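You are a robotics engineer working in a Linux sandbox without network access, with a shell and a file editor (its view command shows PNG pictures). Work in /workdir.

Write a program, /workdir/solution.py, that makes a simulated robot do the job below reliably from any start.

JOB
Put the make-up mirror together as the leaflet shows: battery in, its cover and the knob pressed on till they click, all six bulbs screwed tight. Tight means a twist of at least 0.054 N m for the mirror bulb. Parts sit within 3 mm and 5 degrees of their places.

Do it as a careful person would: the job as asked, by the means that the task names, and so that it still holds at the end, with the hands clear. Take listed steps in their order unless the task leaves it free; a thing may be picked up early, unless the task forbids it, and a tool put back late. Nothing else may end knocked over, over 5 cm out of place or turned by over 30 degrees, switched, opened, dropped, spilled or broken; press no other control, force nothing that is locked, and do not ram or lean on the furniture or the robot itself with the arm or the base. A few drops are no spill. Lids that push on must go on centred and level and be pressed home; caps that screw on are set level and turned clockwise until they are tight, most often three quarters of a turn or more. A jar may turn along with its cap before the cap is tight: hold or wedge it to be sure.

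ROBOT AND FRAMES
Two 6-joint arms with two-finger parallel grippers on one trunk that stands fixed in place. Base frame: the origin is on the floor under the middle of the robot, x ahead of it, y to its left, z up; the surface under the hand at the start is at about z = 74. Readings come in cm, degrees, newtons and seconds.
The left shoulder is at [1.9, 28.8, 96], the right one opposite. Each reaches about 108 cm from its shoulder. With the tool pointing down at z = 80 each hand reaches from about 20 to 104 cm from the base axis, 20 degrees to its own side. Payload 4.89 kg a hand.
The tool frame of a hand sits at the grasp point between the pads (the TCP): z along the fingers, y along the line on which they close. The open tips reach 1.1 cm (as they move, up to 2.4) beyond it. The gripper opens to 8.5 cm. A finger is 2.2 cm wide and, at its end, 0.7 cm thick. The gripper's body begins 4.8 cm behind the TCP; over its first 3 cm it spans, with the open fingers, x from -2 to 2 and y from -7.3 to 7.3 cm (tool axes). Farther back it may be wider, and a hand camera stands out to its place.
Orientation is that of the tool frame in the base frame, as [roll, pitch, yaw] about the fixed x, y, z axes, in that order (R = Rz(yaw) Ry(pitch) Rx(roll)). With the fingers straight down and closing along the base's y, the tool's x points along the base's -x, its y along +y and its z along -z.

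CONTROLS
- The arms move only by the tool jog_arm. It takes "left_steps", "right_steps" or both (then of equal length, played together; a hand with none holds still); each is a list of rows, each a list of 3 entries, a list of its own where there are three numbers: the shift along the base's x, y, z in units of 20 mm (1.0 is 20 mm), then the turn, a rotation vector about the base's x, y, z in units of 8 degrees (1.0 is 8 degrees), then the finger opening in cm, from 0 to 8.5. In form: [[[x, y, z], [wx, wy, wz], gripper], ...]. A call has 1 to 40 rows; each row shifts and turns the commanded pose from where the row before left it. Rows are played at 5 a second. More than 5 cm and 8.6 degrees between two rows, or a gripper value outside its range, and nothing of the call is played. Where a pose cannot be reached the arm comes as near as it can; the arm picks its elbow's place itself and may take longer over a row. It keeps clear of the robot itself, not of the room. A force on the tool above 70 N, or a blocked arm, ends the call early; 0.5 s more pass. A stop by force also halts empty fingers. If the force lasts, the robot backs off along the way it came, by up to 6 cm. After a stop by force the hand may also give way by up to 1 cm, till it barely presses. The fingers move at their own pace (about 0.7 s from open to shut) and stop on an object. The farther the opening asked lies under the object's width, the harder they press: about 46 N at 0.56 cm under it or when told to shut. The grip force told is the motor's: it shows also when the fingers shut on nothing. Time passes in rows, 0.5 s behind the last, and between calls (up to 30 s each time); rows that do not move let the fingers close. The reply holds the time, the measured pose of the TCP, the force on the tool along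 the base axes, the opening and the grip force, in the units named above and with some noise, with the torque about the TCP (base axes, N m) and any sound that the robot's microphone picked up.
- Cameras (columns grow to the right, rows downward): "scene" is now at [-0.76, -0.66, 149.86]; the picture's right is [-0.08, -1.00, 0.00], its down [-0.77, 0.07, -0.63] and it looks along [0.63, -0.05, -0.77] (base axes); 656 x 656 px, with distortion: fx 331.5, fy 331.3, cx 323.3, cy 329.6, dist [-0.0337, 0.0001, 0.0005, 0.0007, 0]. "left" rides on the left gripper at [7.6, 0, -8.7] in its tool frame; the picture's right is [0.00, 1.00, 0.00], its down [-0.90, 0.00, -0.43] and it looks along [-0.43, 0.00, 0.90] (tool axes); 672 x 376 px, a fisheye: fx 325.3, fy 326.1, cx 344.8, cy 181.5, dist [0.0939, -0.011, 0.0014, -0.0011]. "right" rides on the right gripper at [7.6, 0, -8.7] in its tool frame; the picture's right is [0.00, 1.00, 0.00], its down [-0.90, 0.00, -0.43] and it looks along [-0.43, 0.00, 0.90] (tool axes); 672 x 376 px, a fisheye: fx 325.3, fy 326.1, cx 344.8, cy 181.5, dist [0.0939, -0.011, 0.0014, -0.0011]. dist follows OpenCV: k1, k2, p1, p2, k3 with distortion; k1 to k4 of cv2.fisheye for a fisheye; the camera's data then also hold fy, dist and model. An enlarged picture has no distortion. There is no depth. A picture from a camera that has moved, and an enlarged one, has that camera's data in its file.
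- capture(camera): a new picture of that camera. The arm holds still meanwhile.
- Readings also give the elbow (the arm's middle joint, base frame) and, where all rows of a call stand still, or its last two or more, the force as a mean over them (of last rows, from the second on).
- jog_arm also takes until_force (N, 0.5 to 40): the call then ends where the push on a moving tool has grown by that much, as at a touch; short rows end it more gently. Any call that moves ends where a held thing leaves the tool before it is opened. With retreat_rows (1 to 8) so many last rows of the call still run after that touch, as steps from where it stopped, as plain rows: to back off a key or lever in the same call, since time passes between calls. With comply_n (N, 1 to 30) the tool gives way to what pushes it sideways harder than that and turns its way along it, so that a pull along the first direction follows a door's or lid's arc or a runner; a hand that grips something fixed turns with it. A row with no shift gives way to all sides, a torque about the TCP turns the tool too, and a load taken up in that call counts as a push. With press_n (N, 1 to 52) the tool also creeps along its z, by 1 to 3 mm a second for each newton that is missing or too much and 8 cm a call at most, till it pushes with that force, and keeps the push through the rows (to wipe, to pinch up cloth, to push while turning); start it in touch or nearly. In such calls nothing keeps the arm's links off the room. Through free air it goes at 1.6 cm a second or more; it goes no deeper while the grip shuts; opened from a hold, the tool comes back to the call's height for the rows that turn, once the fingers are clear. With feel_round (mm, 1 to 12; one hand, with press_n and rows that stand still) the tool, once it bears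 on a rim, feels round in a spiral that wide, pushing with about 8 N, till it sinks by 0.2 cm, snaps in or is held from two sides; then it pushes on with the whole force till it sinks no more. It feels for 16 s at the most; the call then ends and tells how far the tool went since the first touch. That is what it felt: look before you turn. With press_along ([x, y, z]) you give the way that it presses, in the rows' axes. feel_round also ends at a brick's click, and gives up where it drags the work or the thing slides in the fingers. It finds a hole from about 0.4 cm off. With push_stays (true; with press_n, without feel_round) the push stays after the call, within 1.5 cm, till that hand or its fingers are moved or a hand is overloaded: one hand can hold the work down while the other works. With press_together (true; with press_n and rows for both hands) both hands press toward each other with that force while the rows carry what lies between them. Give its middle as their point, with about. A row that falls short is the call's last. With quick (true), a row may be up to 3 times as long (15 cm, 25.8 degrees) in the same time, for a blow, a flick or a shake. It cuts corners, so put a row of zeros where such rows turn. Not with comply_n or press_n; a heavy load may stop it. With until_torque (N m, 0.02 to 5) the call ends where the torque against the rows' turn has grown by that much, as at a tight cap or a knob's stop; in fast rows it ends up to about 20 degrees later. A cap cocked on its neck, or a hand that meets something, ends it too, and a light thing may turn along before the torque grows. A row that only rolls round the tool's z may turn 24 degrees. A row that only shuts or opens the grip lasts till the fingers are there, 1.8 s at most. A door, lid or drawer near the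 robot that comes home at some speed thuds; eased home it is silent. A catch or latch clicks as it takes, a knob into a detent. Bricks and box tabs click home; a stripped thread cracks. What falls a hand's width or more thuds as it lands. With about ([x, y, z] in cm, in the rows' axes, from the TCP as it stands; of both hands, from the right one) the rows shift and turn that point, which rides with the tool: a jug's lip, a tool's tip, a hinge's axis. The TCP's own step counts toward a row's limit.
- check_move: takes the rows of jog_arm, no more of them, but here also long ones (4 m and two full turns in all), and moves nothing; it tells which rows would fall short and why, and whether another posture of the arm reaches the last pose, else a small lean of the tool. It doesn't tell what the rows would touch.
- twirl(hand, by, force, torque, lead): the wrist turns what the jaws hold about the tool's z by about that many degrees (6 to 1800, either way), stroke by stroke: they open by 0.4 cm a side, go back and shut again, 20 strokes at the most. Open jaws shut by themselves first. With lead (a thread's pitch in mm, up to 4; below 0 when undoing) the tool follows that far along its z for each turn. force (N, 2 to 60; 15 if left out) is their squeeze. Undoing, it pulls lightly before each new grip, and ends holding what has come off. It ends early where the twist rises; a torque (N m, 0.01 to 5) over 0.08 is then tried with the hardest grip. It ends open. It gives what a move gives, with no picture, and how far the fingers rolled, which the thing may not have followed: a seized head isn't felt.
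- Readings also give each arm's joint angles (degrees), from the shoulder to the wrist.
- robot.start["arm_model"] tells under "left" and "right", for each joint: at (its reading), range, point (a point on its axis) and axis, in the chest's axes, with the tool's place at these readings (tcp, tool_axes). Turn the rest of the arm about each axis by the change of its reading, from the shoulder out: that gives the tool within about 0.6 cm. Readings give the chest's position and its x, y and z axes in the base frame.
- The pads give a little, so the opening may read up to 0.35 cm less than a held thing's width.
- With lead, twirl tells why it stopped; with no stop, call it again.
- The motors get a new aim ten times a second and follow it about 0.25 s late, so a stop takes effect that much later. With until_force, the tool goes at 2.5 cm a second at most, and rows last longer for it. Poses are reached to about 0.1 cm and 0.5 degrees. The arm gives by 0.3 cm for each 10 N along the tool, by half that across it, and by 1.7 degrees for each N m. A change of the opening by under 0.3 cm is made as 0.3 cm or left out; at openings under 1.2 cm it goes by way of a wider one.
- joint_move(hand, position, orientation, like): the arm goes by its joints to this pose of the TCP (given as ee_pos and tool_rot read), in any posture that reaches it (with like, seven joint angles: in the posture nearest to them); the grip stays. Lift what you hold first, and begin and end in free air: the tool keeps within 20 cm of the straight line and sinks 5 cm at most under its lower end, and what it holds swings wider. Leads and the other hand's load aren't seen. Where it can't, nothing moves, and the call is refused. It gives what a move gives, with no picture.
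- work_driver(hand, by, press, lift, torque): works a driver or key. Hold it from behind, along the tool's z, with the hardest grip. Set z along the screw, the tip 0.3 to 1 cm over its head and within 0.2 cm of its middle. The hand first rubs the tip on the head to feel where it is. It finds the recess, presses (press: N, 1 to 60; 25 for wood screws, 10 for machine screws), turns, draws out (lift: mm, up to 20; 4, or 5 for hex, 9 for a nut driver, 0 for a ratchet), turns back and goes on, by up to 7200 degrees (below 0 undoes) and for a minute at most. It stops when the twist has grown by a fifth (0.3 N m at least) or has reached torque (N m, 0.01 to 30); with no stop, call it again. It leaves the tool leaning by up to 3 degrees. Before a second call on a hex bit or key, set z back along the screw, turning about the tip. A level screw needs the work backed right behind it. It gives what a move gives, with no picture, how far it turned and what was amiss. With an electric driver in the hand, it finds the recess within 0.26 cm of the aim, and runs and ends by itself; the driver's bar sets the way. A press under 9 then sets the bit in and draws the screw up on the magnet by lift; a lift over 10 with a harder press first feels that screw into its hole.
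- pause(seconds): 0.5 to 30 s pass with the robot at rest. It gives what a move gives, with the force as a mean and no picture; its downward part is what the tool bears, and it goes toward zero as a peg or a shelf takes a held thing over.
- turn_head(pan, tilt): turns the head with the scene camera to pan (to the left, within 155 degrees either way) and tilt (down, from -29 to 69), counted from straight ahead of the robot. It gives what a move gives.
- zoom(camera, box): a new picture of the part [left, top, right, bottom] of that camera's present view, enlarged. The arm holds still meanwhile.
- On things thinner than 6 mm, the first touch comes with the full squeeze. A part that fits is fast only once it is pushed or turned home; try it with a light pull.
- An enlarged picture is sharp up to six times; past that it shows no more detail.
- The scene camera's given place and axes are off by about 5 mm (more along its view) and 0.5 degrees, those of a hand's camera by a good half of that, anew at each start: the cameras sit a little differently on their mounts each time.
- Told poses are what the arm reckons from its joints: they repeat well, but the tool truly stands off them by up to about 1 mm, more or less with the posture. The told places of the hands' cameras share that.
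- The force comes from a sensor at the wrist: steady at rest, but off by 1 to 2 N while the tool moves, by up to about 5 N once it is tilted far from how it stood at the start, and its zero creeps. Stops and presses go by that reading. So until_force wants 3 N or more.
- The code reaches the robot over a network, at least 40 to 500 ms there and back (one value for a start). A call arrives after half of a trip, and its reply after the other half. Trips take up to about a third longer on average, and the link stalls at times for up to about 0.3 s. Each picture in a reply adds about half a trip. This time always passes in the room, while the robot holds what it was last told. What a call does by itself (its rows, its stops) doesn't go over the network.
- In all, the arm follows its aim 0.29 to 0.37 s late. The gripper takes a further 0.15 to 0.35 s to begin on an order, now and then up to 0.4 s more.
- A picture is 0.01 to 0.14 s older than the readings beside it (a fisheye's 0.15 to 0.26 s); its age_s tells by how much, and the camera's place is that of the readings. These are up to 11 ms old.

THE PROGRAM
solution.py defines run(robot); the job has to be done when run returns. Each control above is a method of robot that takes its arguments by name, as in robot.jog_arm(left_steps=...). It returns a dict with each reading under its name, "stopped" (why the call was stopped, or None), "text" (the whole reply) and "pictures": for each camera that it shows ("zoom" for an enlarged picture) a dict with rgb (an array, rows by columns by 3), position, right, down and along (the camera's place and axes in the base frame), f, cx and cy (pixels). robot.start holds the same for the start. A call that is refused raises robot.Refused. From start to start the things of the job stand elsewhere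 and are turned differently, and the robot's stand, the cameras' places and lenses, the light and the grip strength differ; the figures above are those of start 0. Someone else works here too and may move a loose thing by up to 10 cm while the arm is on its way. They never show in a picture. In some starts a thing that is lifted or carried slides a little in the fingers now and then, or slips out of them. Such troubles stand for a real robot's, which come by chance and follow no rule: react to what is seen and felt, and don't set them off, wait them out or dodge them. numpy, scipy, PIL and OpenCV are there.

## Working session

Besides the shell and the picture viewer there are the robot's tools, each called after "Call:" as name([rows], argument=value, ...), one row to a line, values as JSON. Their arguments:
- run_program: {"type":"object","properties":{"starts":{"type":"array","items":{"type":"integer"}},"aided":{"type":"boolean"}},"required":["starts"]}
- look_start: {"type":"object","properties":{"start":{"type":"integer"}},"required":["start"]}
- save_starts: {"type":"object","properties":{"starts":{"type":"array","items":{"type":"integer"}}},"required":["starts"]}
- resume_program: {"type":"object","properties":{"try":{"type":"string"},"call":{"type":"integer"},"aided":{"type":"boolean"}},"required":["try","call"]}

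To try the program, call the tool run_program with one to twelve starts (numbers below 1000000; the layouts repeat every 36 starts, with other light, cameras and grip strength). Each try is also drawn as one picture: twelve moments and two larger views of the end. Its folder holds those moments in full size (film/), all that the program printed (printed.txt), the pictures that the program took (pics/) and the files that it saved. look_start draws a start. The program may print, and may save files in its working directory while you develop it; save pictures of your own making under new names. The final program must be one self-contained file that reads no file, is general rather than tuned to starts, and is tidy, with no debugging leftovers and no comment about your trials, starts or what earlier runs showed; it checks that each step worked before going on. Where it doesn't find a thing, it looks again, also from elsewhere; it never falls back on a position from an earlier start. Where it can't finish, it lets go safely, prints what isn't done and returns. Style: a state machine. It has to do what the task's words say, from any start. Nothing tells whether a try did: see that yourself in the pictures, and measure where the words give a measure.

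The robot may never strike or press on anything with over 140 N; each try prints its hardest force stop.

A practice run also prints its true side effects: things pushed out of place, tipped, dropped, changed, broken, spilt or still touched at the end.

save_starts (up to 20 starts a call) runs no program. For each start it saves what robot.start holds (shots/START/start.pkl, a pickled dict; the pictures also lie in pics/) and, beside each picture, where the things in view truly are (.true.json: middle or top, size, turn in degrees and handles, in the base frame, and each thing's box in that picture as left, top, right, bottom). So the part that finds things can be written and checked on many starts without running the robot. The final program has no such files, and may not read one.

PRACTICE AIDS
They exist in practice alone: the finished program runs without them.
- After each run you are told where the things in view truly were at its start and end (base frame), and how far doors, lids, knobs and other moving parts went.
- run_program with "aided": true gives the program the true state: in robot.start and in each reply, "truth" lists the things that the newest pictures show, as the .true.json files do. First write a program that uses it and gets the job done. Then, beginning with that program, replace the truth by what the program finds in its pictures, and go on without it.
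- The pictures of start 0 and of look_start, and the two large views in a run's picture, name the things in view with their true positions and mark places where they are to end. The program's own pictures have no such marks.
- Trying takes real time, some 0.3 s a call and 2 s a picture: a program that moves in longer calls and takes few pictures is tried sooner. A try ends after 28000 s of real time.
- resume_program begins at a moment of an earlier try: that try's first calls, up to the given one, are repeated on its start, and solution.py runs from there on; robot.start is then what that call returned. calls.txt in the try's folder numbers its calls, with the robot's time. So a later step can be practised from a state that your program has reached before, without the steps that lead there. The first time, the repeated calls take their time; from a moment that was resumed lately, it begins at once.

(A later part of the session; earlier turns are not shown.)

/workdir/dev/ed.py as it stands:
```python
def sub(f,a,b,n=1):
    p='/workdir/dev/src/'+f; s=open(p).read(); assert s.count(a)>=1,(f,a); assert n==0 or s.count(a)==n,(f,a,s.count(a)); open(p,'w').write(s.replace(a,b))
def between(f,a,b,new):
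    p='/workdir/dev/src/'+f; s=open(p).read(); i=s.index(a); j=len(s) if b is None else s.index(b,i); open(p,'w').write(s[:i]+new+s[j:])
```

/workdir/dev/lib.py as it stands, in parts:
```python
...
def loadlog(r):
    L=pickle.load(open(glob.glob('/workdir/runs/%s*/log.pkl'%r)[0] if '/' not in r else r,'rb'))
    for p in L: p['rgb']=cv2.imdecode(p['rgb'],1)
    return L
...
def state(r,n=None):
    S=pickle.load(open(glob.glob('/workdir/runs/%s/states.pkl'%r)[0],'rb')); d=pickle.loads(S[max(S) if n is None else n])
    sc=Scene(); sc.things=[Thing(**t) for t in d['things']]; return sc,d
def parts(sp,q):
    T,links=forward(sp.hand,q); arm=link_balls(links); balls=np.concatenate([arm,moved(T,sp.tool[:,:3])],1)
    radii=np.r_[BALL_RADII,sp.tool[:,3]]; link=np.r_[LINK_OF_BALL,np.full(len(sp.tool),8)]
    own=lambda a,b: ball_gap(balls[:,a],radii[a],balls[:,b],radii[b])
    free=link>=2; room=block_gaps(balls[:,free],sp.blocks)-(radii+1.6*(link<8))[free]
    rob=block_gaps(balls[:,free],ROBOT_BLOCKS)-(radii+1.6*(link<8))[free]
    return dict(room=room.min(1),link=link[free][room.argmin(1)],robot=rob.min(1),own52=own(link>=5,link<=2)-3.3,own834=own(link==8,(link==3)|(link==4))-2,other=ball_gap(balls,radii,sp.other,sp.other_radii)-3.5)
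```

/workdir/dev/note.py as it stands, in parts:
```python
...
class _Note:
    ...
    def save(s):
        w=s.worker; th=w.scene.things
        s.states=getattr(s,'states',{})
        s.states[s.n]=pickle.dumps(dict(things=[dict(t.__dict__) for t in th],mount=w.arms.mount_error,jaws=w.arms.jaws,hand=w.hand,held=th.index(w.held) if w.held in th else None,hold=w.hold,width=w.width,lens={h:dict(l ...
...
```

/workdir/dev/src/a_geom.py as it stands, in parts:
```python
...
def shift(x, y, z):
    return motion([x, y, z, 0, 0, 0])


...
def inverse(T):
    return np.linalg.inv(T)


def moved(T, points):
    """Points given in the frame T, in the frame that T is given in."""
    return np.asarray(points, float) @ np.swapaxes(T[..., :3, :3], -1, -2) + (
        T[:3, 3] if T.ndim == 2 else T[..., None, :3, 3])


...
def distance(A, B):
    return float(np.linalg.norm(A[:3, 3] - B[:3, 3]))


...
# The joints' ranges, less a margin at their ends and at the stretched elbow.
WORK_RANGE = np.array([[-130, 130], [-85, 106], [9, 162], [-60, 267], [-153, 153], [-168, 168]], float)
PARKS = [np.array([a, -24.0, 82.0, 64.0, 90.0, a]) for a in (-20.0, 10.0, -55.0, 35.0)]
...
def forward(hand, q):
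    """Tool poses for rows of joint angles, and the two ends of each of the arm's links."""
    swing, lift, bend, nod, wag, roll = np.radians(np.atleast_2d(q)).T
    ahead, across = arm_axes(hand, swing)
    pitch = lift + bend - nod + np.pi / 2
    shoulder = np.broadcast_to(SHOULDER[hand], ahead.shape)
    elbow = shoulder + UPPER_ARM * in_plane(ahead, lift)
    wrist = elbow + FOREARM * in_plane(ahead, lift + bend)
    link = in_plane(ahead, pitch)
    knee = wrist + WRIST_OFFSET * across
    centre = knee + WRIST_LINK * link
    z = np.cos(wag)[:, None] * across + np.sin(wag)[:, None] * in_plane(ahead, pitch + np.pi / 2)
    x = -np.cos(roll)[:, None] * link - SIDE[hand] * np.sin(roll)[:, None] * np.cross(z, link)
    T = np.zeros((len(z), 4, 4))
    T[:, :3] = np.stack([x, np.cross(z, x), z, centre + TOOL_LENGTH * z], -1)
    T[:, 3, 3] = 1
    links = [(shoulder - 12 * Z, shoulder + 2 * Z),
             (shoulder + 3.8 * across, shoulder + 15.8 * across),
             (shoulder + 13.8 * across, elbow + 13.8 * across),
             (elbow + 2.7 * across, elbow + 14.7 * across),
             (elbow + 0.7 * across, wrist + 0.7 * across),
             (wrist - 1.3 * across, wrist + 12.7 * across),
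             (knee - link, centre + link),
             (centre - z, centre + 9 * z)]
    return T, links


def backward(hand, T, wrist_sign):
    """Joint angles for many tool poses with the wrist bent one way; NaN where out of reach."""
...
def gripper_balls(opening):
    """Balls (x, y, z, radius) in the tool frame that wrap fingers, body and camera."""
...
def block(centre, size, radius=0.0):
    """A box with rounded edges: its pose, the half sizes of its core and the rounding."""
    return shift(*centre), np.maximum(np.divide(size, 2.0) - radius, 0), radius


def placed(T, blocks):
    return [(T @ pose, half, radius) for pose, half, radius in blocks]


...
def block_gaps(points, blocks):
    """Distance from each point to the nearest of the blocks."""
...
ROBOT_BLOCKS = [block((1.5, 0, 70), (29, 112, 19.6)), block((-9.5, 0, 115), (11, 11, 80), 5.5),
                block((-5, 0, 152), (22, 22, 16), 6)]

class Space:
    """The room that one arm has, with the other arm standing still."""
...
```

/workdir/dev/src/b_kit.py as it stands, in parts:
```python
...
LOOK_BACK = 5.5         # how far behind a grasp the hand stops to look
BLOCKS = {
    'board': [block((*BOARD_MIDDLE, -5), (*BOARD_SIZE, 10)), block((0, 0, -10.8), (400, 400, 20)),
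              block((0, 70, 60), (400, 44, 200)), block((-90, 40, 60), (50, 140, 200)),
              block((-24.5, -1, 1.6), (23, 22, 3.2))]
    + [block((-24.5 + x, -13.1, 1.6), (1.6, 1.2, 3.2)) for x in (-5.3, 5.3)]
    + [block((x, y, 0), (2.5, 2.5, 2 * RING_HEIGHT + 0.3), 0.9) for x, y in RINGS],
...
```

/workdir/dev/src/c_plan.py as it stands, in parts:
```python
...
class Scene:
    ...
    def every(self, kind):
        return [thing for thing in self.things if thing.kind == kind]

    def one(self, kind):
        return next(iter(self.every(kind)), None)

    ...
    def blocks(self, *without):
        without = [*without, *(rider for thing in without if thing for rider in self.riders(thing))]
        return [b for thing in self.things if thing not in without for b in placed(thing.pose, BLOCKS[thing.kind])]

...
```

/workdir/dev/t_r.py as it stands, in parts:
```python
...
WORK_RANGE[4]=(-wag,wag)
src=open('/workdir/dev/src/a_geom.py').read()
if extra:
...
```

```bash
cd /workdir && cat dev/t_r.py | head -40; python - <<'E'
exec(open('dev/ed.py').read())
sub('a_geom.py','[9, 162]','[9, 157.5]')
sub('a_geom.py','(centre - z, centre + 9 * z)]','(centre - 2.7 * z, centre + 9 * z)]')
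sub('a_geom.py','''                block((-5, 0, 152), (22, 22, 16), 6)]''','''                block((-5, 0, 152), (22, 22, 16), 6)] + [block((6, y, 80), (24, 24, 8)) for y in (-42, 42)]''')
E
```

```text
import sys
exec(open('/workdir/dev/lib.py').read())
wag=float(sys.argv[1]); extra=float(sys.argv[2])
WORK_RANGE[4]=(-wag,wag)
src=open('/workdir/dev/src/a_geom.py').read()
if extra:
    import re
    old=Space.gaps
    i=src.index('    def gaps(self, q):'); j=src.index('    def rate(')
    import textwrap
    exec(textwrap.dedent(src[i:j]).replace('- 2.0,','- %f,'%(2+extra))); Space.gaps=gaps
L=[(-90,*p) for p in ((44.5,18),(44.5,13),(49.5,13),(54.5,18),(54.5,13),(49.5,18),(54.5,53),(49.5,58),(49.5,53),(44.5,58),(44.5,53),(54.5,58))]
L+=[(-135,*p) for p in ((79.6,2.5),(90.2,13.1),(83.1,20.1),(83.1,13.1),(83.1,6),(79.6,9.5),(83.1,-1.1),(86.7,16.6),(86.7,2.5))]
for yaw,fx,fy in L:
    sc=Scene(); board=shift(fx,fy,74.8)@turn(Z,yaw)
    sc.things+=[Thing('board',board),Thing('foot',board@FOOT_ON_BOARD),Thing('frame',board@FRAME_IN_CRADLE),Thing('leaflet',board@shift(-2,25,-.8))]
    def row(foot):
        o=[sc.screwing(foot@SEAT['frame'],i) for i in range(6)]
        return ' '.join('----' if a is None else '%s%3d'%(a.hand[0],a.length) for a in o)
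    r=row(sc.one('foot').pose); e=''
    if '--' in r:
        g=sc.better_foot_place(); e='NONE' if g is None else '%s %d -> %s'%(g.offset[:2,3],yaw_of(g.offset),row(g.pose))
    print(yaw,fx,fy,r,e,flush=True)
```

```bash
cd /workdir && time python dev/t_r.py 153 0
```

```text
-90 44.5 18 ---- l165 ---- l165 ---- l165 [2.  3.7] 0 -> l330 l165 l330 l165 l330 l165
-90 44.5 13 l330 l150 l330 l150 l330 l150 
-90 49.5 13 l330 l165 l330 l165 l330 l165 
-90 54.5 18 l330 l195 l330 l195 l330 l195 
-90 54.5 13 l330 l180 l330 l180 l330 l180 
-90 49.5 18 ---- l180 l330 l180 l330 l180 [0.  4.2] 0 -> l330 l195 l330 l195 l330 l195
-90 54.5 53 l330 ---- l330 l330 l330 l330 [0.  4.2] 0 -> l330 l330 l330 l330 l330 l330
-90 49.5 58 ---- ---- ---- ---- ---- ---- [0.  4.2] 0 -> l330 l330 l330 l330 l330 l330
-90 49.5 53 ---- ---- ---- ---- ---- ---- NONE
-90 44.5 58 ---- ---- ---- ---- ---- ---- [0.  4.2] -24 -> l285 l330 l330 l225 l330 l330
-90 44.5 53 ---- ---- ---- ---- ---- ---- NONE
-90 54.5 58 l330 l330 l330 l330 l330 l330 
-135 79.6 2.5 l330 l330 l330 l330 l330 l330 
-135 90.2 13.1 l330 l330 l330 l330 l330 l330 
-135 83.1 20.1 l330 l330 l330 l330 l330 l330 
-135 83.1 13.1 l330 l330 l330 l330 l330 l330 
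-135 83.1 6 l330 l330 l330 l330 l330 l330 
-135 79.6 9.5 l330 l330 l330 l330 l330 l330 
-135 83.1 -1.1 l330 l330 l330 l330 l330 l330 
-135 86.7 16.6 l330 l330 l330 l330 l330 l330 
-135 86.7 2.5 l330 l330 l330 l330 l330 l330 
real	0m8.751s
user	0m7.912s
sys	0m0.988s
```

```bash
cd /workdir && grep -n "take frame" runs/020_start15/notes.txt | head -3; awk '/take frame/{f=1} f' runs/020_start15/notes.txt | head -50 | cut -c1-260
```

```text
145:614 c283 take frame left 2.46 0.75 1.00 -20.00 None
153:650 c301 take frame left 7.63 4.75 1.00 -20.00 seat
157:659 c307 take frame left 2.52 0.75 1.00 -20.00 None
614 c283 take frame left 2.46 0.75 1.00 -20.00 None
622 c287 again frame 0.82 [-0.10 -0.01 0.00 0.00 0.00 0.09] |fra err [0.07 -0.12 -0.00] tilt 0/0 #66
629 c290 gripped frame 3.96 41.90 [0.60 -0.40 1.50]
632 c292 held frame 0.81 0.80 [-0.07 0.03 0.03 -0.00 -0.07 0.00] [-0.08 0.01 0.04 0.02 0.03 -0.04] |fra err [0.05 -0.09 -0.06] tilt 1/0 |fra err [0.05 -0.07 -0.07] tilt 1/0 #67
634 c294 held frame 0.81 0.80 [0.01 -0.04 -0.03 0.04 0.12 -0.11] [0.01 -0.04 -0.07 0.03 0.35 -0.09] |fra err [0.01 -0.09 -0.04] tilt 1/0 |fra err [0.01 -0.10 -0.01] tilt 1/0 #68
640 c298 above [0.70 -0.20 -3.50] |fra err [0.02 -0.05 0.02] tilt 0/0
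644 c299 lowered 0.09 [0.70 0.00 -3.10] [] |fra err [0.05 -0.09 0.00] tilt 0/0
650 c301 let go [0.60 0.20 0.20] [] |fra err [0.02 -0.05 -0.00] tilt 0/0
650 c301 take frame left 7.63 4.75 1.00 -20.00 seat
654 c304 again frame 0.79 [0.07 -0.05 0.00 0.00 0.00 -0.10] |fra err [0.09 -0.09 -0.00] tilt 0/0 #69
654 c304 SETBACK raise_frame the frame lies differently from what was planned for
659 c307 find again foot 0.89 |foo err [0.16 0.10 -0.00] tilt 0/0 #70
659 c307 take frame left 2.52 0.75 1.00 -20.00 None
667 c311 again frame 0.81 [0.00 -0.03 0.00 0.00 0.00 -0.02] |fra err [0.10 -0.12 -0.00] tilt 0/0 #71
674 c314 gripped frame 3.96 42.70 [-0.10 1.70 3.10]
677 c316 held frame 0.81 0.80 [-0.09 0.03 -0.02 0.02 0.08 0.12] [-0.09 0.04 -0.05 0.02 0.25 0.13] |fra err [0.05 -0.10 -0.09] tilt 1/0 |fra err [0.04 -0.10 -0.07] tilt 1/0 #72
677 c316 SETBACK raise_frame the frame could not be brought into its place
677 c316 SETBACK recover the frame could not be brought into its place
677 c316 SETBACK recover the frame could not be brought into its place
677 c316 SETBACK recover the frame could not be brought into its place
685 c319 SETBACK recover the frame had to be set down
685 c319 find again frame 0
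690 c322 find again frame 0.86 |fra err [0.18 0.06 -0.00] tilt 0/0 #73
694 c324 find again foot 0.89 |foo err [0.17 0.10 -0.00] tilt 0/0 #74
694 c324 SETBACK raise_frame the frame cannot be reached
694 c324 find again frame 0
698 c326 find again frame 0.86 |fra err [0.19 0.08 -0.00] tilt 0/0 #75
702 c328 find again foot 0.88 |foo err [0.17 0.10 -0.00] tilt 0/0 #76
702 c328 SETBACK raise_frame the frame cannot be reached
702 c328 find again frame 0
706 c330 find again frame 0.85 |fra err [0.17 0.05 -0.00] tilt 0/0 #77
710 c332 find again foot 0.88 |foo err [0.18 0.09 -0.00] tilt 0/0 #78
710 c332 SETBACK raise_frame the frame cannot be reached
710 c332 find again frame 0
714 c334 find again frame 0.86 |fra err [0.18 0.01 -0.00] tilt 0/0 #79
718 c336 find again foot 0.89 |foo err [0.18 0.09 -0.00] tilt 0/0 #80
718 c336 SETBACK raise_frame the frame cannot be reached
718 c336 find again frame 0
722 c338 find again frame 0.86 |fra err [0.18 0.02 -0.00] tilt 0/0 #81
726 c340 find again foot 0.90 |foo err [0.15 0.09 -0.00] tilt 0/0 #82
726 c340 SETBACK raise_frame the frame cannot be reached
726 c340 find again frame 0
730 c342 find again frame 0.85 |fra err [0.16 0.07 -0.00] tilt 0/0 #83
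734 c344 find again foot 0.86 |foo err [0.18 0.06 -0.00] tilt 0/0 #84
734 c344 SETBACK raise_frame the frame cannot be reached
743 c346 end cpu 58
```

```bash
cd /workdir && cat dev/show2.py; grep -n "frame" runs/020_start41/notes.txt | head -20 | cut -c1-150; ls runs/020_start41/film | head -20
```

```text
exec(open('/workdir/dev/lib.py').read())
S=int(sys.argv[1]); cols=int(sys.argv[2]); ims=[]; cache={}
os.system("rm -f /workdir/v1.png")
for a in sys.argv[3:]:
    r,idx=a.split(':'); L=cache.setdefault(r,None) or loadlog(r); cache[r]=L
    for i in idx.split(','):
        raw=i.endswith('r'); i=int(i.rstrip('r')); p=L[i]; v=mkv(p); k=S/max(p['rgb'].shape[:2])
        im=cv2.resize(p['rgb'][:,:,::-1],None,fx=k,fy=k,interpolation=cv2.INTER_AREA if k<1 else cv2.INTER_CUBIC); im=(255*(im/255.)**.75).astype(np.uint8)
        for kind,T in ([] if raw else p['items'][:1]):
            for u in Outline(v,SHAPE[kind],T,(),200).pixels: cv2.circle(im,tuple(int(round(x)) for x in (u+.5)*k-.5),1 if S>450 else 0,(0,0,255),-1)
        cv2.putText(im,'%s %d %s'%(r[-2:],i,p['tag'][:30]),(4,16),0,.5,(0,255,255),1)
        ims.append(cv2.copyMakeBorder(im,0,max(S-im.shape[0],0),0,max(S-im.shape[1],0),0)[:S,:S])
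tile(ims,cols)
126:518 c250 take frame left 2.83 0.00 1.00 -20.00 seat
127:526 c254 again frame 0.81 [-0.09 0.07 0.00 0.00 0.00 0.09] |fra err [0.08 0.05 -0.00] tilt 0/0 #58
128:535 c259 gripped frame 3.95 46.50 [1.00 1.50 -0.80]
129:538 c261 held frame 0.79 0.80 [-0.02 0.07 -0.08 -0.01 0.27 0.22] [-0.00 0.07 -0.12 -0.01 0.34 0.23] |fra err [0.00 0.00 0.02] tilt 0/0 |fra err [0
130:553 c264 held frame 0.82 0.82 [-0.15 0.00 -0.04 -0.01 0.10 0.03] [-0.12 0.00 -0.04 -0.00 -0.07 0.02] |fra err [-0.01 0.07 -0.05] tilt 90/90 |fra e
136:568 c272 placed frame 0.78 0.04 [0.01 -0.10 -0.04 0.33 -0.08 0.13] |fra err [-0.02 0.05 -0.04] tilt 90/89 #61
00_0s.png
01_54s.png
02_95s.png
03_154s.png
04_243s.png
05_382s.png
06_529s.png
07_742s.png
08_915s.png
09_1146s.png
10_1350s.png
11_1642s.png
```

```bash
cd /workdir && python - <<'E'
from PIL import Image
im=Image.open('runs/020_start9/film/'+sorted(__import__('os').listdir('runs/020_start9/film'))[-1]); print(im.size)
im.crop((130,170,500,470)).resize((1110,900),Image.LANCZOS).save('v1.png')
E
```

```text
(640, 400)
```

View /workdir/v1.png

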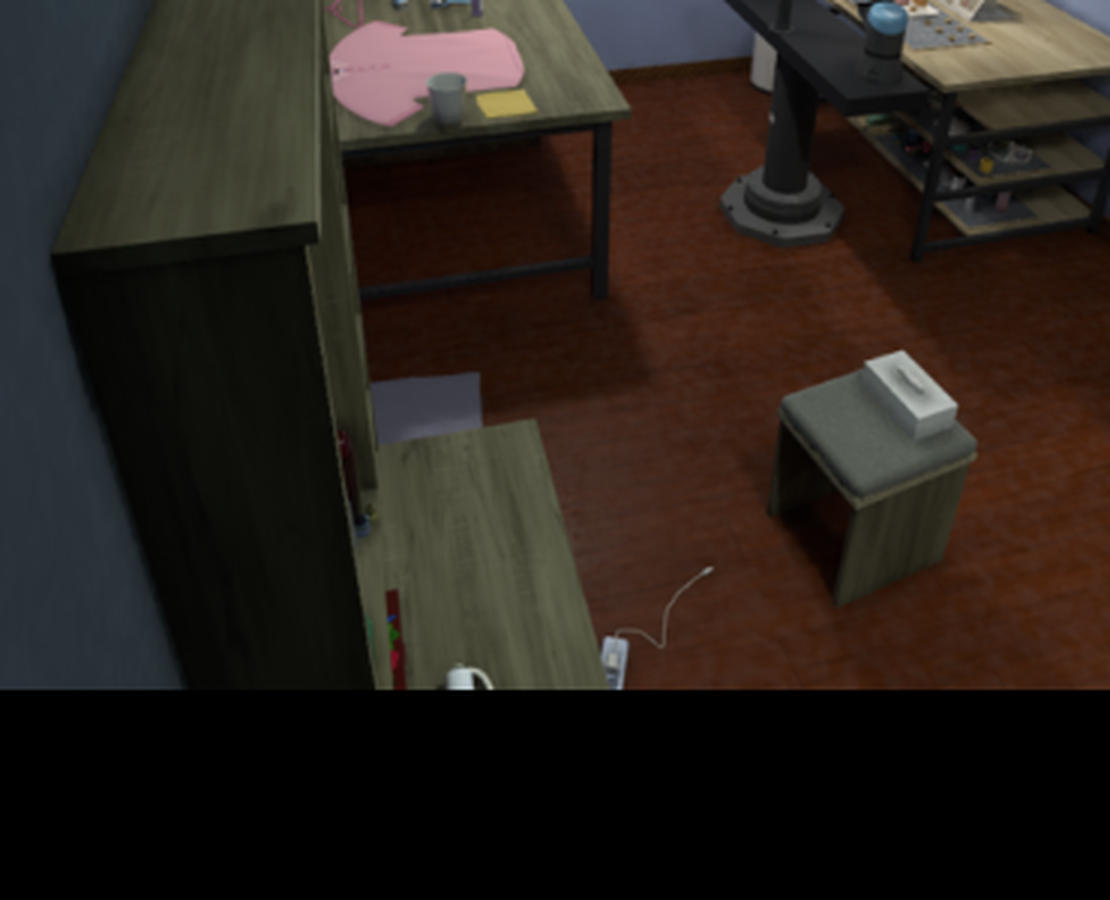

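```bash
cd /workdir && python dev/show2.py 672 2 020_start15:68r,70r,73r 020_start41:60r
```

```text
(no output)
```

View /workdir/v1.png

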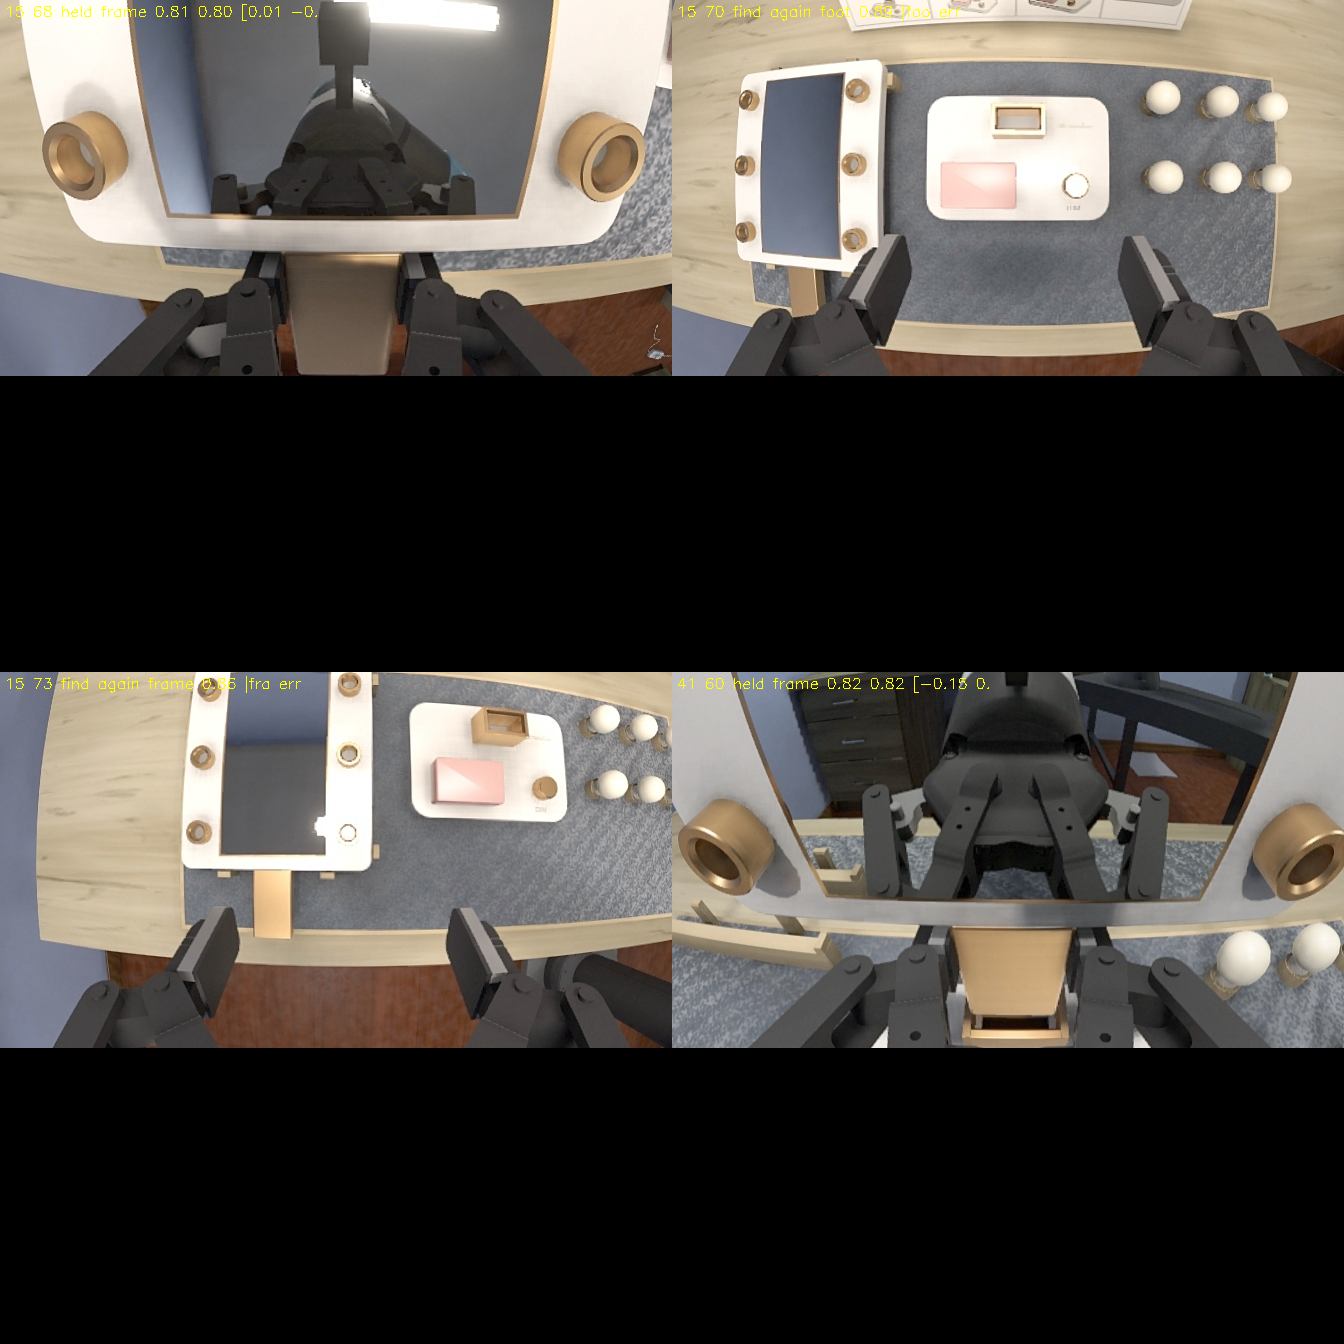

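View /workdir/runs/020_start41/film.png

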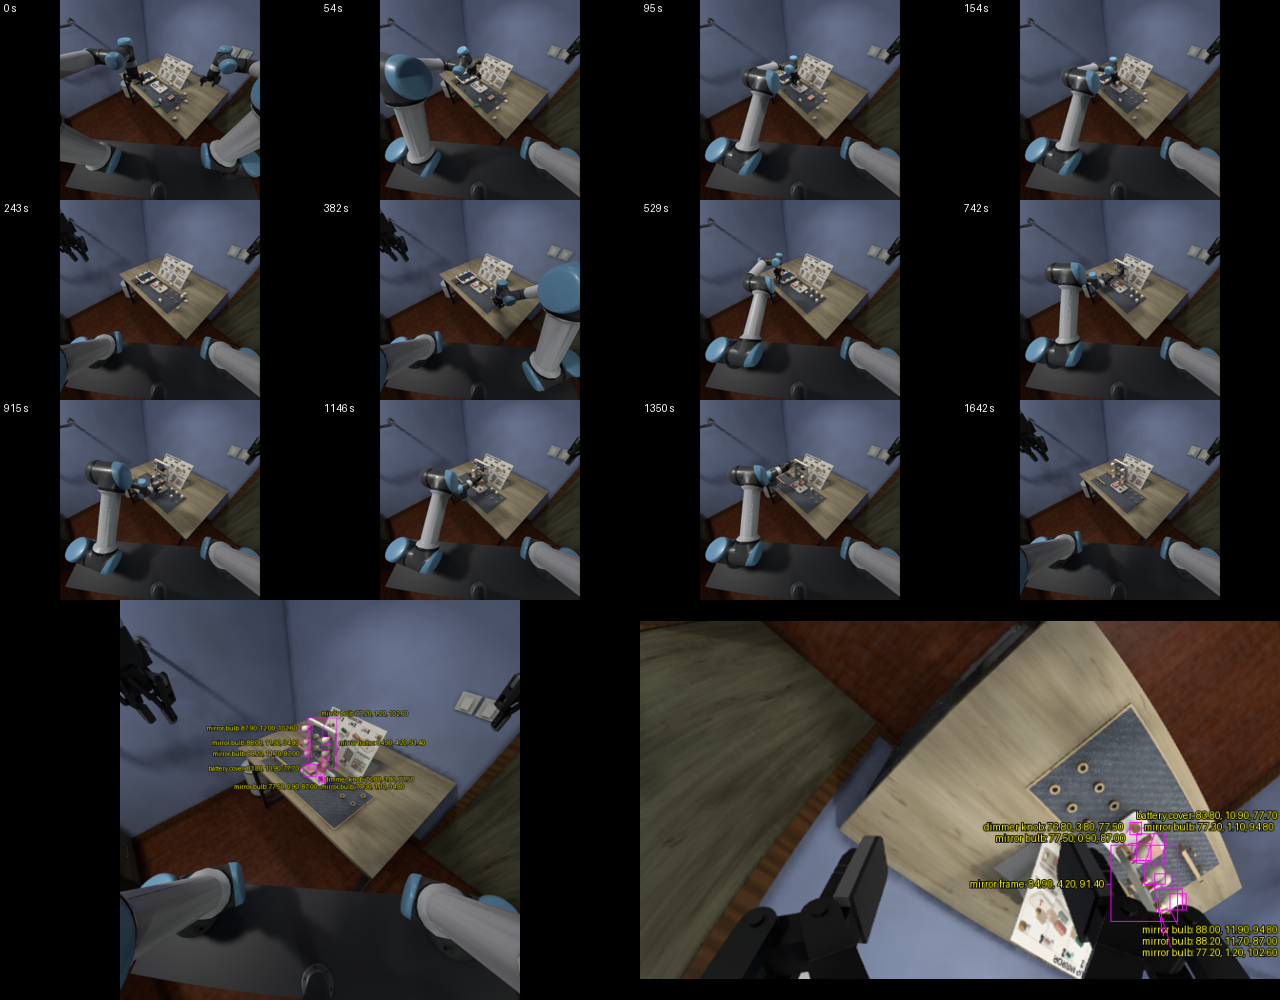

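```bash
cd /workdir && grep -n "take frame" -A5 runs/018_start1/notes.txt | cut -c1-200 | head -12; awk '/c22[0-9] /{f=1} f' runs/020_start38/notes.txt | head -48 | cut -c1-220; grep -n "c7[0-9] " runs/020_start38/notes.txt | cut -c1-200
```

```text
113:455 c211 take frame left 7.62 4.75 1.00 -20.00 seat
114-465 c214 again frame 0.80 [-0.09 0.04 0.00 0.00 0.00 0.03] |fra err [0.00 -0.13 -0.00] tilt 0/0 #54
115-473 c218 gripped frame 4.00 36.80 [-1.00 -0.30 0.40]
116-475 c220 held frame 0.78 0.79 [-0.03 -0.03 -0.11 0.01 0.30 -0.01] [0.00 -0.02 -0.15 -0.00 0.24 0.00] |fra err [0.01 -0.09 0.00] tilt 0/0 |fra err [0.03 -0.11 0.04] tilt 0/0 #55
117-488 c223 held frame 0.77 0.78 [-0.09 0.09 0.04 -0.05 -0.15 0.15] [-0.09 0.09 0.07 -0.06 -0.30 0.15] |fra err [-0.12 0.00 -0.03] tilt 90/89 |fra err [-0.11 -0.01 -0.03] tilt 90/89 #56
118-488 c223 base foot -0.27 [-0.09 0.09 0.00 0.00 0.00 0.01] |foo err [-0.05 0.03 -0.00] tilt 0/0 #57
497 c221 held bulb 0.48 0.48 [-0.06 -0.01 -0.00 -0.13 1.27 -0.07] [-0.07 -0.00 0.01 -0.05 1.66 -0.03] |bul err [0.03 0.06 0.02] tilt 6/1 |bul err [0.04 0.05 0.02] tilt 6/1 #53
497 c221 base board 0.72 [0.01 -0.00 0.00 0.00 0.00 0.01] #54
503 c225 above [0.40 1.50 -1.80] |bul err [-0.05 0.03 -0.05] tilt 5/0
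506 c226 lowered 0.02 [0.60 0.90 -0.80] [] |bul err [-0.06 0.01 0.00] tilt 4/0
511 c228 let go [0.60 1.30 -1.80] [] |bul err [0.05 -0.08 -0.02] tilt 0/0
511 c229 placed bulb 0.56 0.18 [-0.08 0.16 -0.02 -0.13 -0.12 0.11] |bul err [-0.03 0.08 -0.04] tilt 0/0 #55
511 c229 take bulb left 1.40 1.20 1.00 -20.00 None
518 c232 again bulb 0.12 [0.66 0.46 0.42 0.67 -1.04 2.27] |bul err [-2.94 3.77 1.17] tilt 69/90 #56
518 c232 SETBACK stand_bulbs the bulb is not where it was
523 c235 survey [8.56 12.07] #57
523 c236 recognise bulb 0.70 [64.48 1.62 75.89]@169 |bul err [-0.06 0.04 0.03] tilt 69/65 #58
523 c236 take bulb right 10.65 8.45 1.00 -20.00 None
537 c240 again bulb 0.64 [0.04 0.07 -0.01 -3.84 1.27 -0.40] |bul err [-0.03 0.09 0.08] tilt 69/69 #59
545 c243 gripped bulb 3.55 19.90 [-1.10 -0.80 0.80]
551 c246 held bulb 0.53 0.53 [-0.01 0.06 0.03 1.19 0.77 -1.13] [-0.02 0.05 0.04 0.93 1.06 -1.19] |bul err [0.05 0.09 0.01] tilt 91/91 |bul err [0.06 0.09 0.01] tilt 91/91 #60
557 c250 above [0.00 -0.40 1.20] |bul err [0.03 0.03 0.02] tilt 89/90
560 c251 lowered 0.02 [0.20 -0.70 1.10] [] |bul err [0.04 0.08 0.01] tilt 89/89
565 c253 let go [0.10 -1.10 0.50] [] |bul err [-0.74 0.07 0.00] tilt 90/89
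565 c253 take bulb right 0.67 0.15 1.00 -20.00 ('ring', 2)
570 c256 again bulb 0.73 [0.74 0.02 0.03 4.57 -0.24 0.11] |bul err [0.01 0.10 -0.04] tilt 90/85 #61
577 c259 SETBACK stand_bulbs the bulb lies differently: the fingers met something
584 c262 survey [5.98 -10.26] #62
584 c263 recognise bulb 0.73 [39.37 6.87 76.37]@180 |bul err [0.06 0.00 -0.14] tilt 90/88 #63
584 c263 take bulb right 1.36 0.15 1.00 -20.00 ('ring', 2)
593 c267 again bulb 0.74 [-0.06 0.08 0.09 -0.93 -1.75 0.08] |bul err [0.01 0.09 -0.04] tilt 90/89 #64
600 c270 SETBACK stand_bulbs the bulb lies differently: the fingers met something
607 c273 survey [5.98 -10.26] #65
607 c274 recognise bulb 0.74 [39.34 6.90 76.37]@180 |bul err [0.04 0.03 -0.15] tilt 90/88 #66
607 c274 take bulb right 1.29 0.15 1.00 -20.00 ('ring', 2)
616 c278 again bulb 0.74 [-0.02 0.06 0.11 2.20 -0.85 -0.06] |bul err [0.02 0.09 -0.07] tilt 90/86 #67
623 c281 SETBACK stand_bulbs the bulb lies differently: the fingers met something
630 c284 survey [5.98 -10.24] #68
630 c285 recognise bulb 0.72 [39.36 6.89 76.37]@180 |bul err [0.06 0.02 -0.15] tilt 90/88 #69
630 c285 take bulb right 1.34 0.15 1.00 -20.00 ('ring', 2)
640 c289 again bulb 0.75 [-0.02 0.04 0.08 0.06 1.18 0.02] |bul err [0.04 0.06 -0.07] tilt 90/88 #70
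646 c292 SETBACK stand_bulbs the bulb lies differently: the fingers met something
653 c295 survey [6.01 -10.23] #71
653 c296 recognise bulb 0.72 [39.34 6.88 76.37]@-180 |bul err [0.04 0.01 -0.14] tilt 90/89 #72
653 c296 take bulb right 1.28 0.15 1.00 -20.00 ('ring', 2)
662 c300 again bulb 0.74 [-0.01 0.10 0.13 1.57 -0.65 -0.06] |bul err [0.03 0.11 -0.04] tilt 90/87 #73
669 c303 SETBACK stand_bulbs the bulb lies differently: the fingers met something
676 c306 survey [5.97 -10.24] #74
676 c307 recognise bulb 0.73 [39.36 6.91 76.38]@180 |bul err [0.06 0.04 -0.14] tilt 90/88 #75
676 c307 take bulb right 1.34 0.15 1.00 -20.00 ('ring', 2)
685 c311 again bulb 0.74 [-0.05 0.04 0.10 1.57 -1.21 -0.14] |bul err [0.01 0.08 -0.07] tilt 90/86 #76
692 c314 SETBACK stand_bulbs the bulb lies differently: the fingers met something
699 c317 survey [5.99 -10.25] #77
699 c318 recognise bulb 0.72 [39.34 6.89 76.36]@180 |bul err [0.04 0.02 -0.15] tilt 90/88 #78
36:155 c72 touch [0.02 -0.03 0.09 -0.10 0.20 0.10] [0.00 -0.40 1.20] []
37:157 c73 press 14 [0.04 -0.02 0.04 -0.20 0.00 0.10] [-2.40 -1.20 13.70] []
38:159 c74 press 23 [-0.01 -0.04 -0.11 0.00 0.10 0.20] [-4.90 1.90 21.80] ['heard: snap']
39:161 c76 take knob left 0.13 0.00 1.00 -20.00 seat
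40:171 c79 again knob 0.01 [-0.06 -0.36 0.00 0.00 0.00 0.04] |kno err [-1.99 -5.15 0.05] tilt 0/0 #21
41:171 c79 SETBACK press_knob the knob is not where it was
```

```bash
cd /workdir && python dev/show2.py 440 3 020_start38:61,62r,64 && cat > /tmp/t38.py <<'E'
exec(open('/tmp/t14.py').read().split("if __name__")[0])
for run,call in (('020_start38',258),('020_start38',269),('020_start12',179),('020_start49',162)):
    sc,d=state(run,call); L=loadlog(run)
    p=[p for p in L if p['tag'].startswith('again bulb')]
    import re
    notes=open('/workdir/runs/%s/notes.txt'%run).read().splitlines()
    i=max(k for k,l in enumerate(notes) if 'again bulb' in l and int(l.split()[1][1:])<=call); print(notes[i-1][:100]); print(notes[i][:140]); print(notes[i+1][:100])
    p=L[int(notes[i].split('#')[1])]; tool=p['tool']@shift(0,0,LOOK_BACK); hand=p['hand']
    bulb=min(sc.every('bulb'),key=lambda b:distance(b.pose,p['items'][0][1]))
    B=sc.one('board').pose
    print(hand,'bulb',(inverse(B)@bulb.pose)[:3,3],'axis',(inverse(B)@bulb.pose)[:3,2],'tool z',(inverse(B)@tool)[:3,2],'y',(inverse(B)@tool)[:3,1], 'in bulb',(inverse(bulb.pose)@tool)[:3,2:].T)
    balls=gripper_balls(4.9)
    for t in sc.things:
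        if t is not bulb:
            g=block_gaps(moved(tool,balls[:,:3]),placed(t.pose,BLOCKS[t.kind]))-balls[:,3]
            if g.min()<2: print('   ',t.kind,round(float(g.min()),2),balls[g.argmin()])
    q=backward(hand,tool,1); print('   ',q,parts(Space(hand,sc.blocks(bulb),PARKS[0],4.9),q))
    print(open('/workdir/runs/%s/calls.txt'%run).read().splitlines()[call-3:call+2])
E
python /tmp/t38.py
```

```text
565 c253 take bulb right 0.67 0.15 1.00 -20.00 ('ring', 2)
570 c256 again bulb 0.73 [0.74 0.02 0.03 4.57 -0.24 0.11] |bul err [0.01 0.10 -0.04] tilt 90/85 #61
577 c259 SETBACK stand_bulbs the bulb lies differently: the fingers met something
right bulb [  5.98 -10.26   1.73] axis [-1.   -0.    0.08] tool z [ 0.67 -0.   -0.74] y [ 0. -1.  0.] in bulb [[ 0.02 -0.69 -0.73]
 [ 0.72  0.89  1.  ]]
    board 0.33 [-0.75 -2.81  1.77  0.52]
    foot 0.84 [-0.5  -3.1  -0.17  0.85]
    cover 1.72 [ 0.   -5.38 -4.59  1.3 ]
    knob 1.68 [ 0.   -4.75 -2.17  1.15]
    [[ 53.24  49.22  75.68  89.11 113.44 -29.12]] {'room': array([0.33]), 'link': array([8]), 'robot': array([5.4]), 'own52': array([25.9]), 'own834': array([3.57]), 'other': array([11.37])}
['256 570.8 s zoom', '257 572.8 s jog_arm', '258 575.4 s jog_arm', '259 577.4 s jog_arm', '260 582.0 s jog_arm']
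584 c263 take bulb right 1.36 0.15 1.00 -20.00 ('ring', 2)
593 c267 again bulb 0.74 [-0.06 0.08 0.09 -0.93 -1.75 0.08] |bul err [0.01 0.09 -0.04] tilt 90/89 #64
600 c270 SETBACK stand_bulbs the bulb lies differently: the fingers met something
right bulb [  5.98 -10.26   1.66] axis [-1.   -0.    0.01] tool z [ 0.65  0.   -0.76] y [-0. -1. -0.] in bulb [[ 0.03 -0.76 -0.65]
 [-0.16  0.84  0.83]]
    board 0.15 [-0.75  2.81  1.77  0.52]
    foot 0.05 [-0.75 -2.81  1.77  0.52]
    cover 1.78 [ 0.   -5.38 -4.59  1.3 ]
    knob 0.92 [ 0.   -4.75 -2.17  1.15]
    [[ 52.48  48.88  76.4   91.2  113.36 -30.14]] {'room': array([0.05]), 'link': array([8]), 'robot': array([5.4]), 'own52': array([25.9]), 'own834': array([3.53]), 'other': array([12.13])}
['267 593.9 s zoom', '268 595.8 s jog_arm', '269 598.6 s jog_arm', '270 600.6 s jog_arm', '271 605.1 s jog_arm']
348 c172 take bulb right 2.66 1.20 1.00 -20.00 ('ring', 4)
361 c176 again bulb 0.73 [0.15 -0.04 -0.04 -2.74 -2.15 -0.45] |bul err [0.15 0.08 -0.06] tilt 90/88 #42
368 c180 SETBACK stand_bulbs the bulb lies differently: the fingers met something
right bulb [26.01 -2.29  1.66] axis [-0.7  -0.72  0.02] tool z [ 0.19  0.52 -0.83] y [ 0.68 -0.68 -0.26] in bulb [[-0.1  -0.85 -0.52]
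 [ 0.19  1.52  0.9 ]]
    board 0.06 [-0.75  2.81  1.77  0.52]
    bulb 1.22 [0.75 2.81 0.93 0.52]
    [[ 29.51  43.33  92.68 132.73 123.33 -55.57]] {'room': array([0.06]), 'link': array([8]), 'robot': array([5.4]), 'own52': array([26.17]), 'own834': array([1.19]), 'other': array([33.06])}
['177 362.8 s jog_arm', '178 363.9 s jog_arm', '179 366.8 s jog_arm', '180 368.7 s jog_arm', '181 371.6 s jog_arm']
329 c157 take bulb left 0.80 0.40 1.00 -20.00 ('ring', 3)
337 c160 again bulb 0.74 [0.85 0.04 0.12 3.57 1.54 -0.01] |bul err [-0.07 0.21 -0.00] tilt 90/87 #41
343 c163 SETBACK stand_bulbs the bulb lies differently: the fingers met something
left bulb [  1.4  -11.9    1.74] axis [-0.98  0.19  0.05] tool z [ 0.75 -0.14 -0.64] y [-0.18 -0.98  0.  ] in bulb [[-0.01 -0.6  -0.8 ]
 [ 0.76  0.86  1.23]]
    board 0.43 [-0.75  2.81  1.77  0.52]
    foot 1.47 [-0.7  -3.55 -1.77  1.25]
    battery 1.38 [ 0.   -5.38 -4.59  1.3 ]
    cover 0.66 [ 0.   -5.38 -4.59  1.3 ]
    [[-60.58  27.22 120.96  99.63  75.75  12.26]] {'room': array([0.43]), 'link': array([8]), 'robot': array([5.4]), 'own52': array([19.8]), 'own834': array([11.22]), 'other': array([46.46])}
['160 337.5 s zoom', '161 339.3 s jog_arm', '162 341.7 s jog_arm', '163 343.6 s jog_arm', '164 347.8 s jog_arm']
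```

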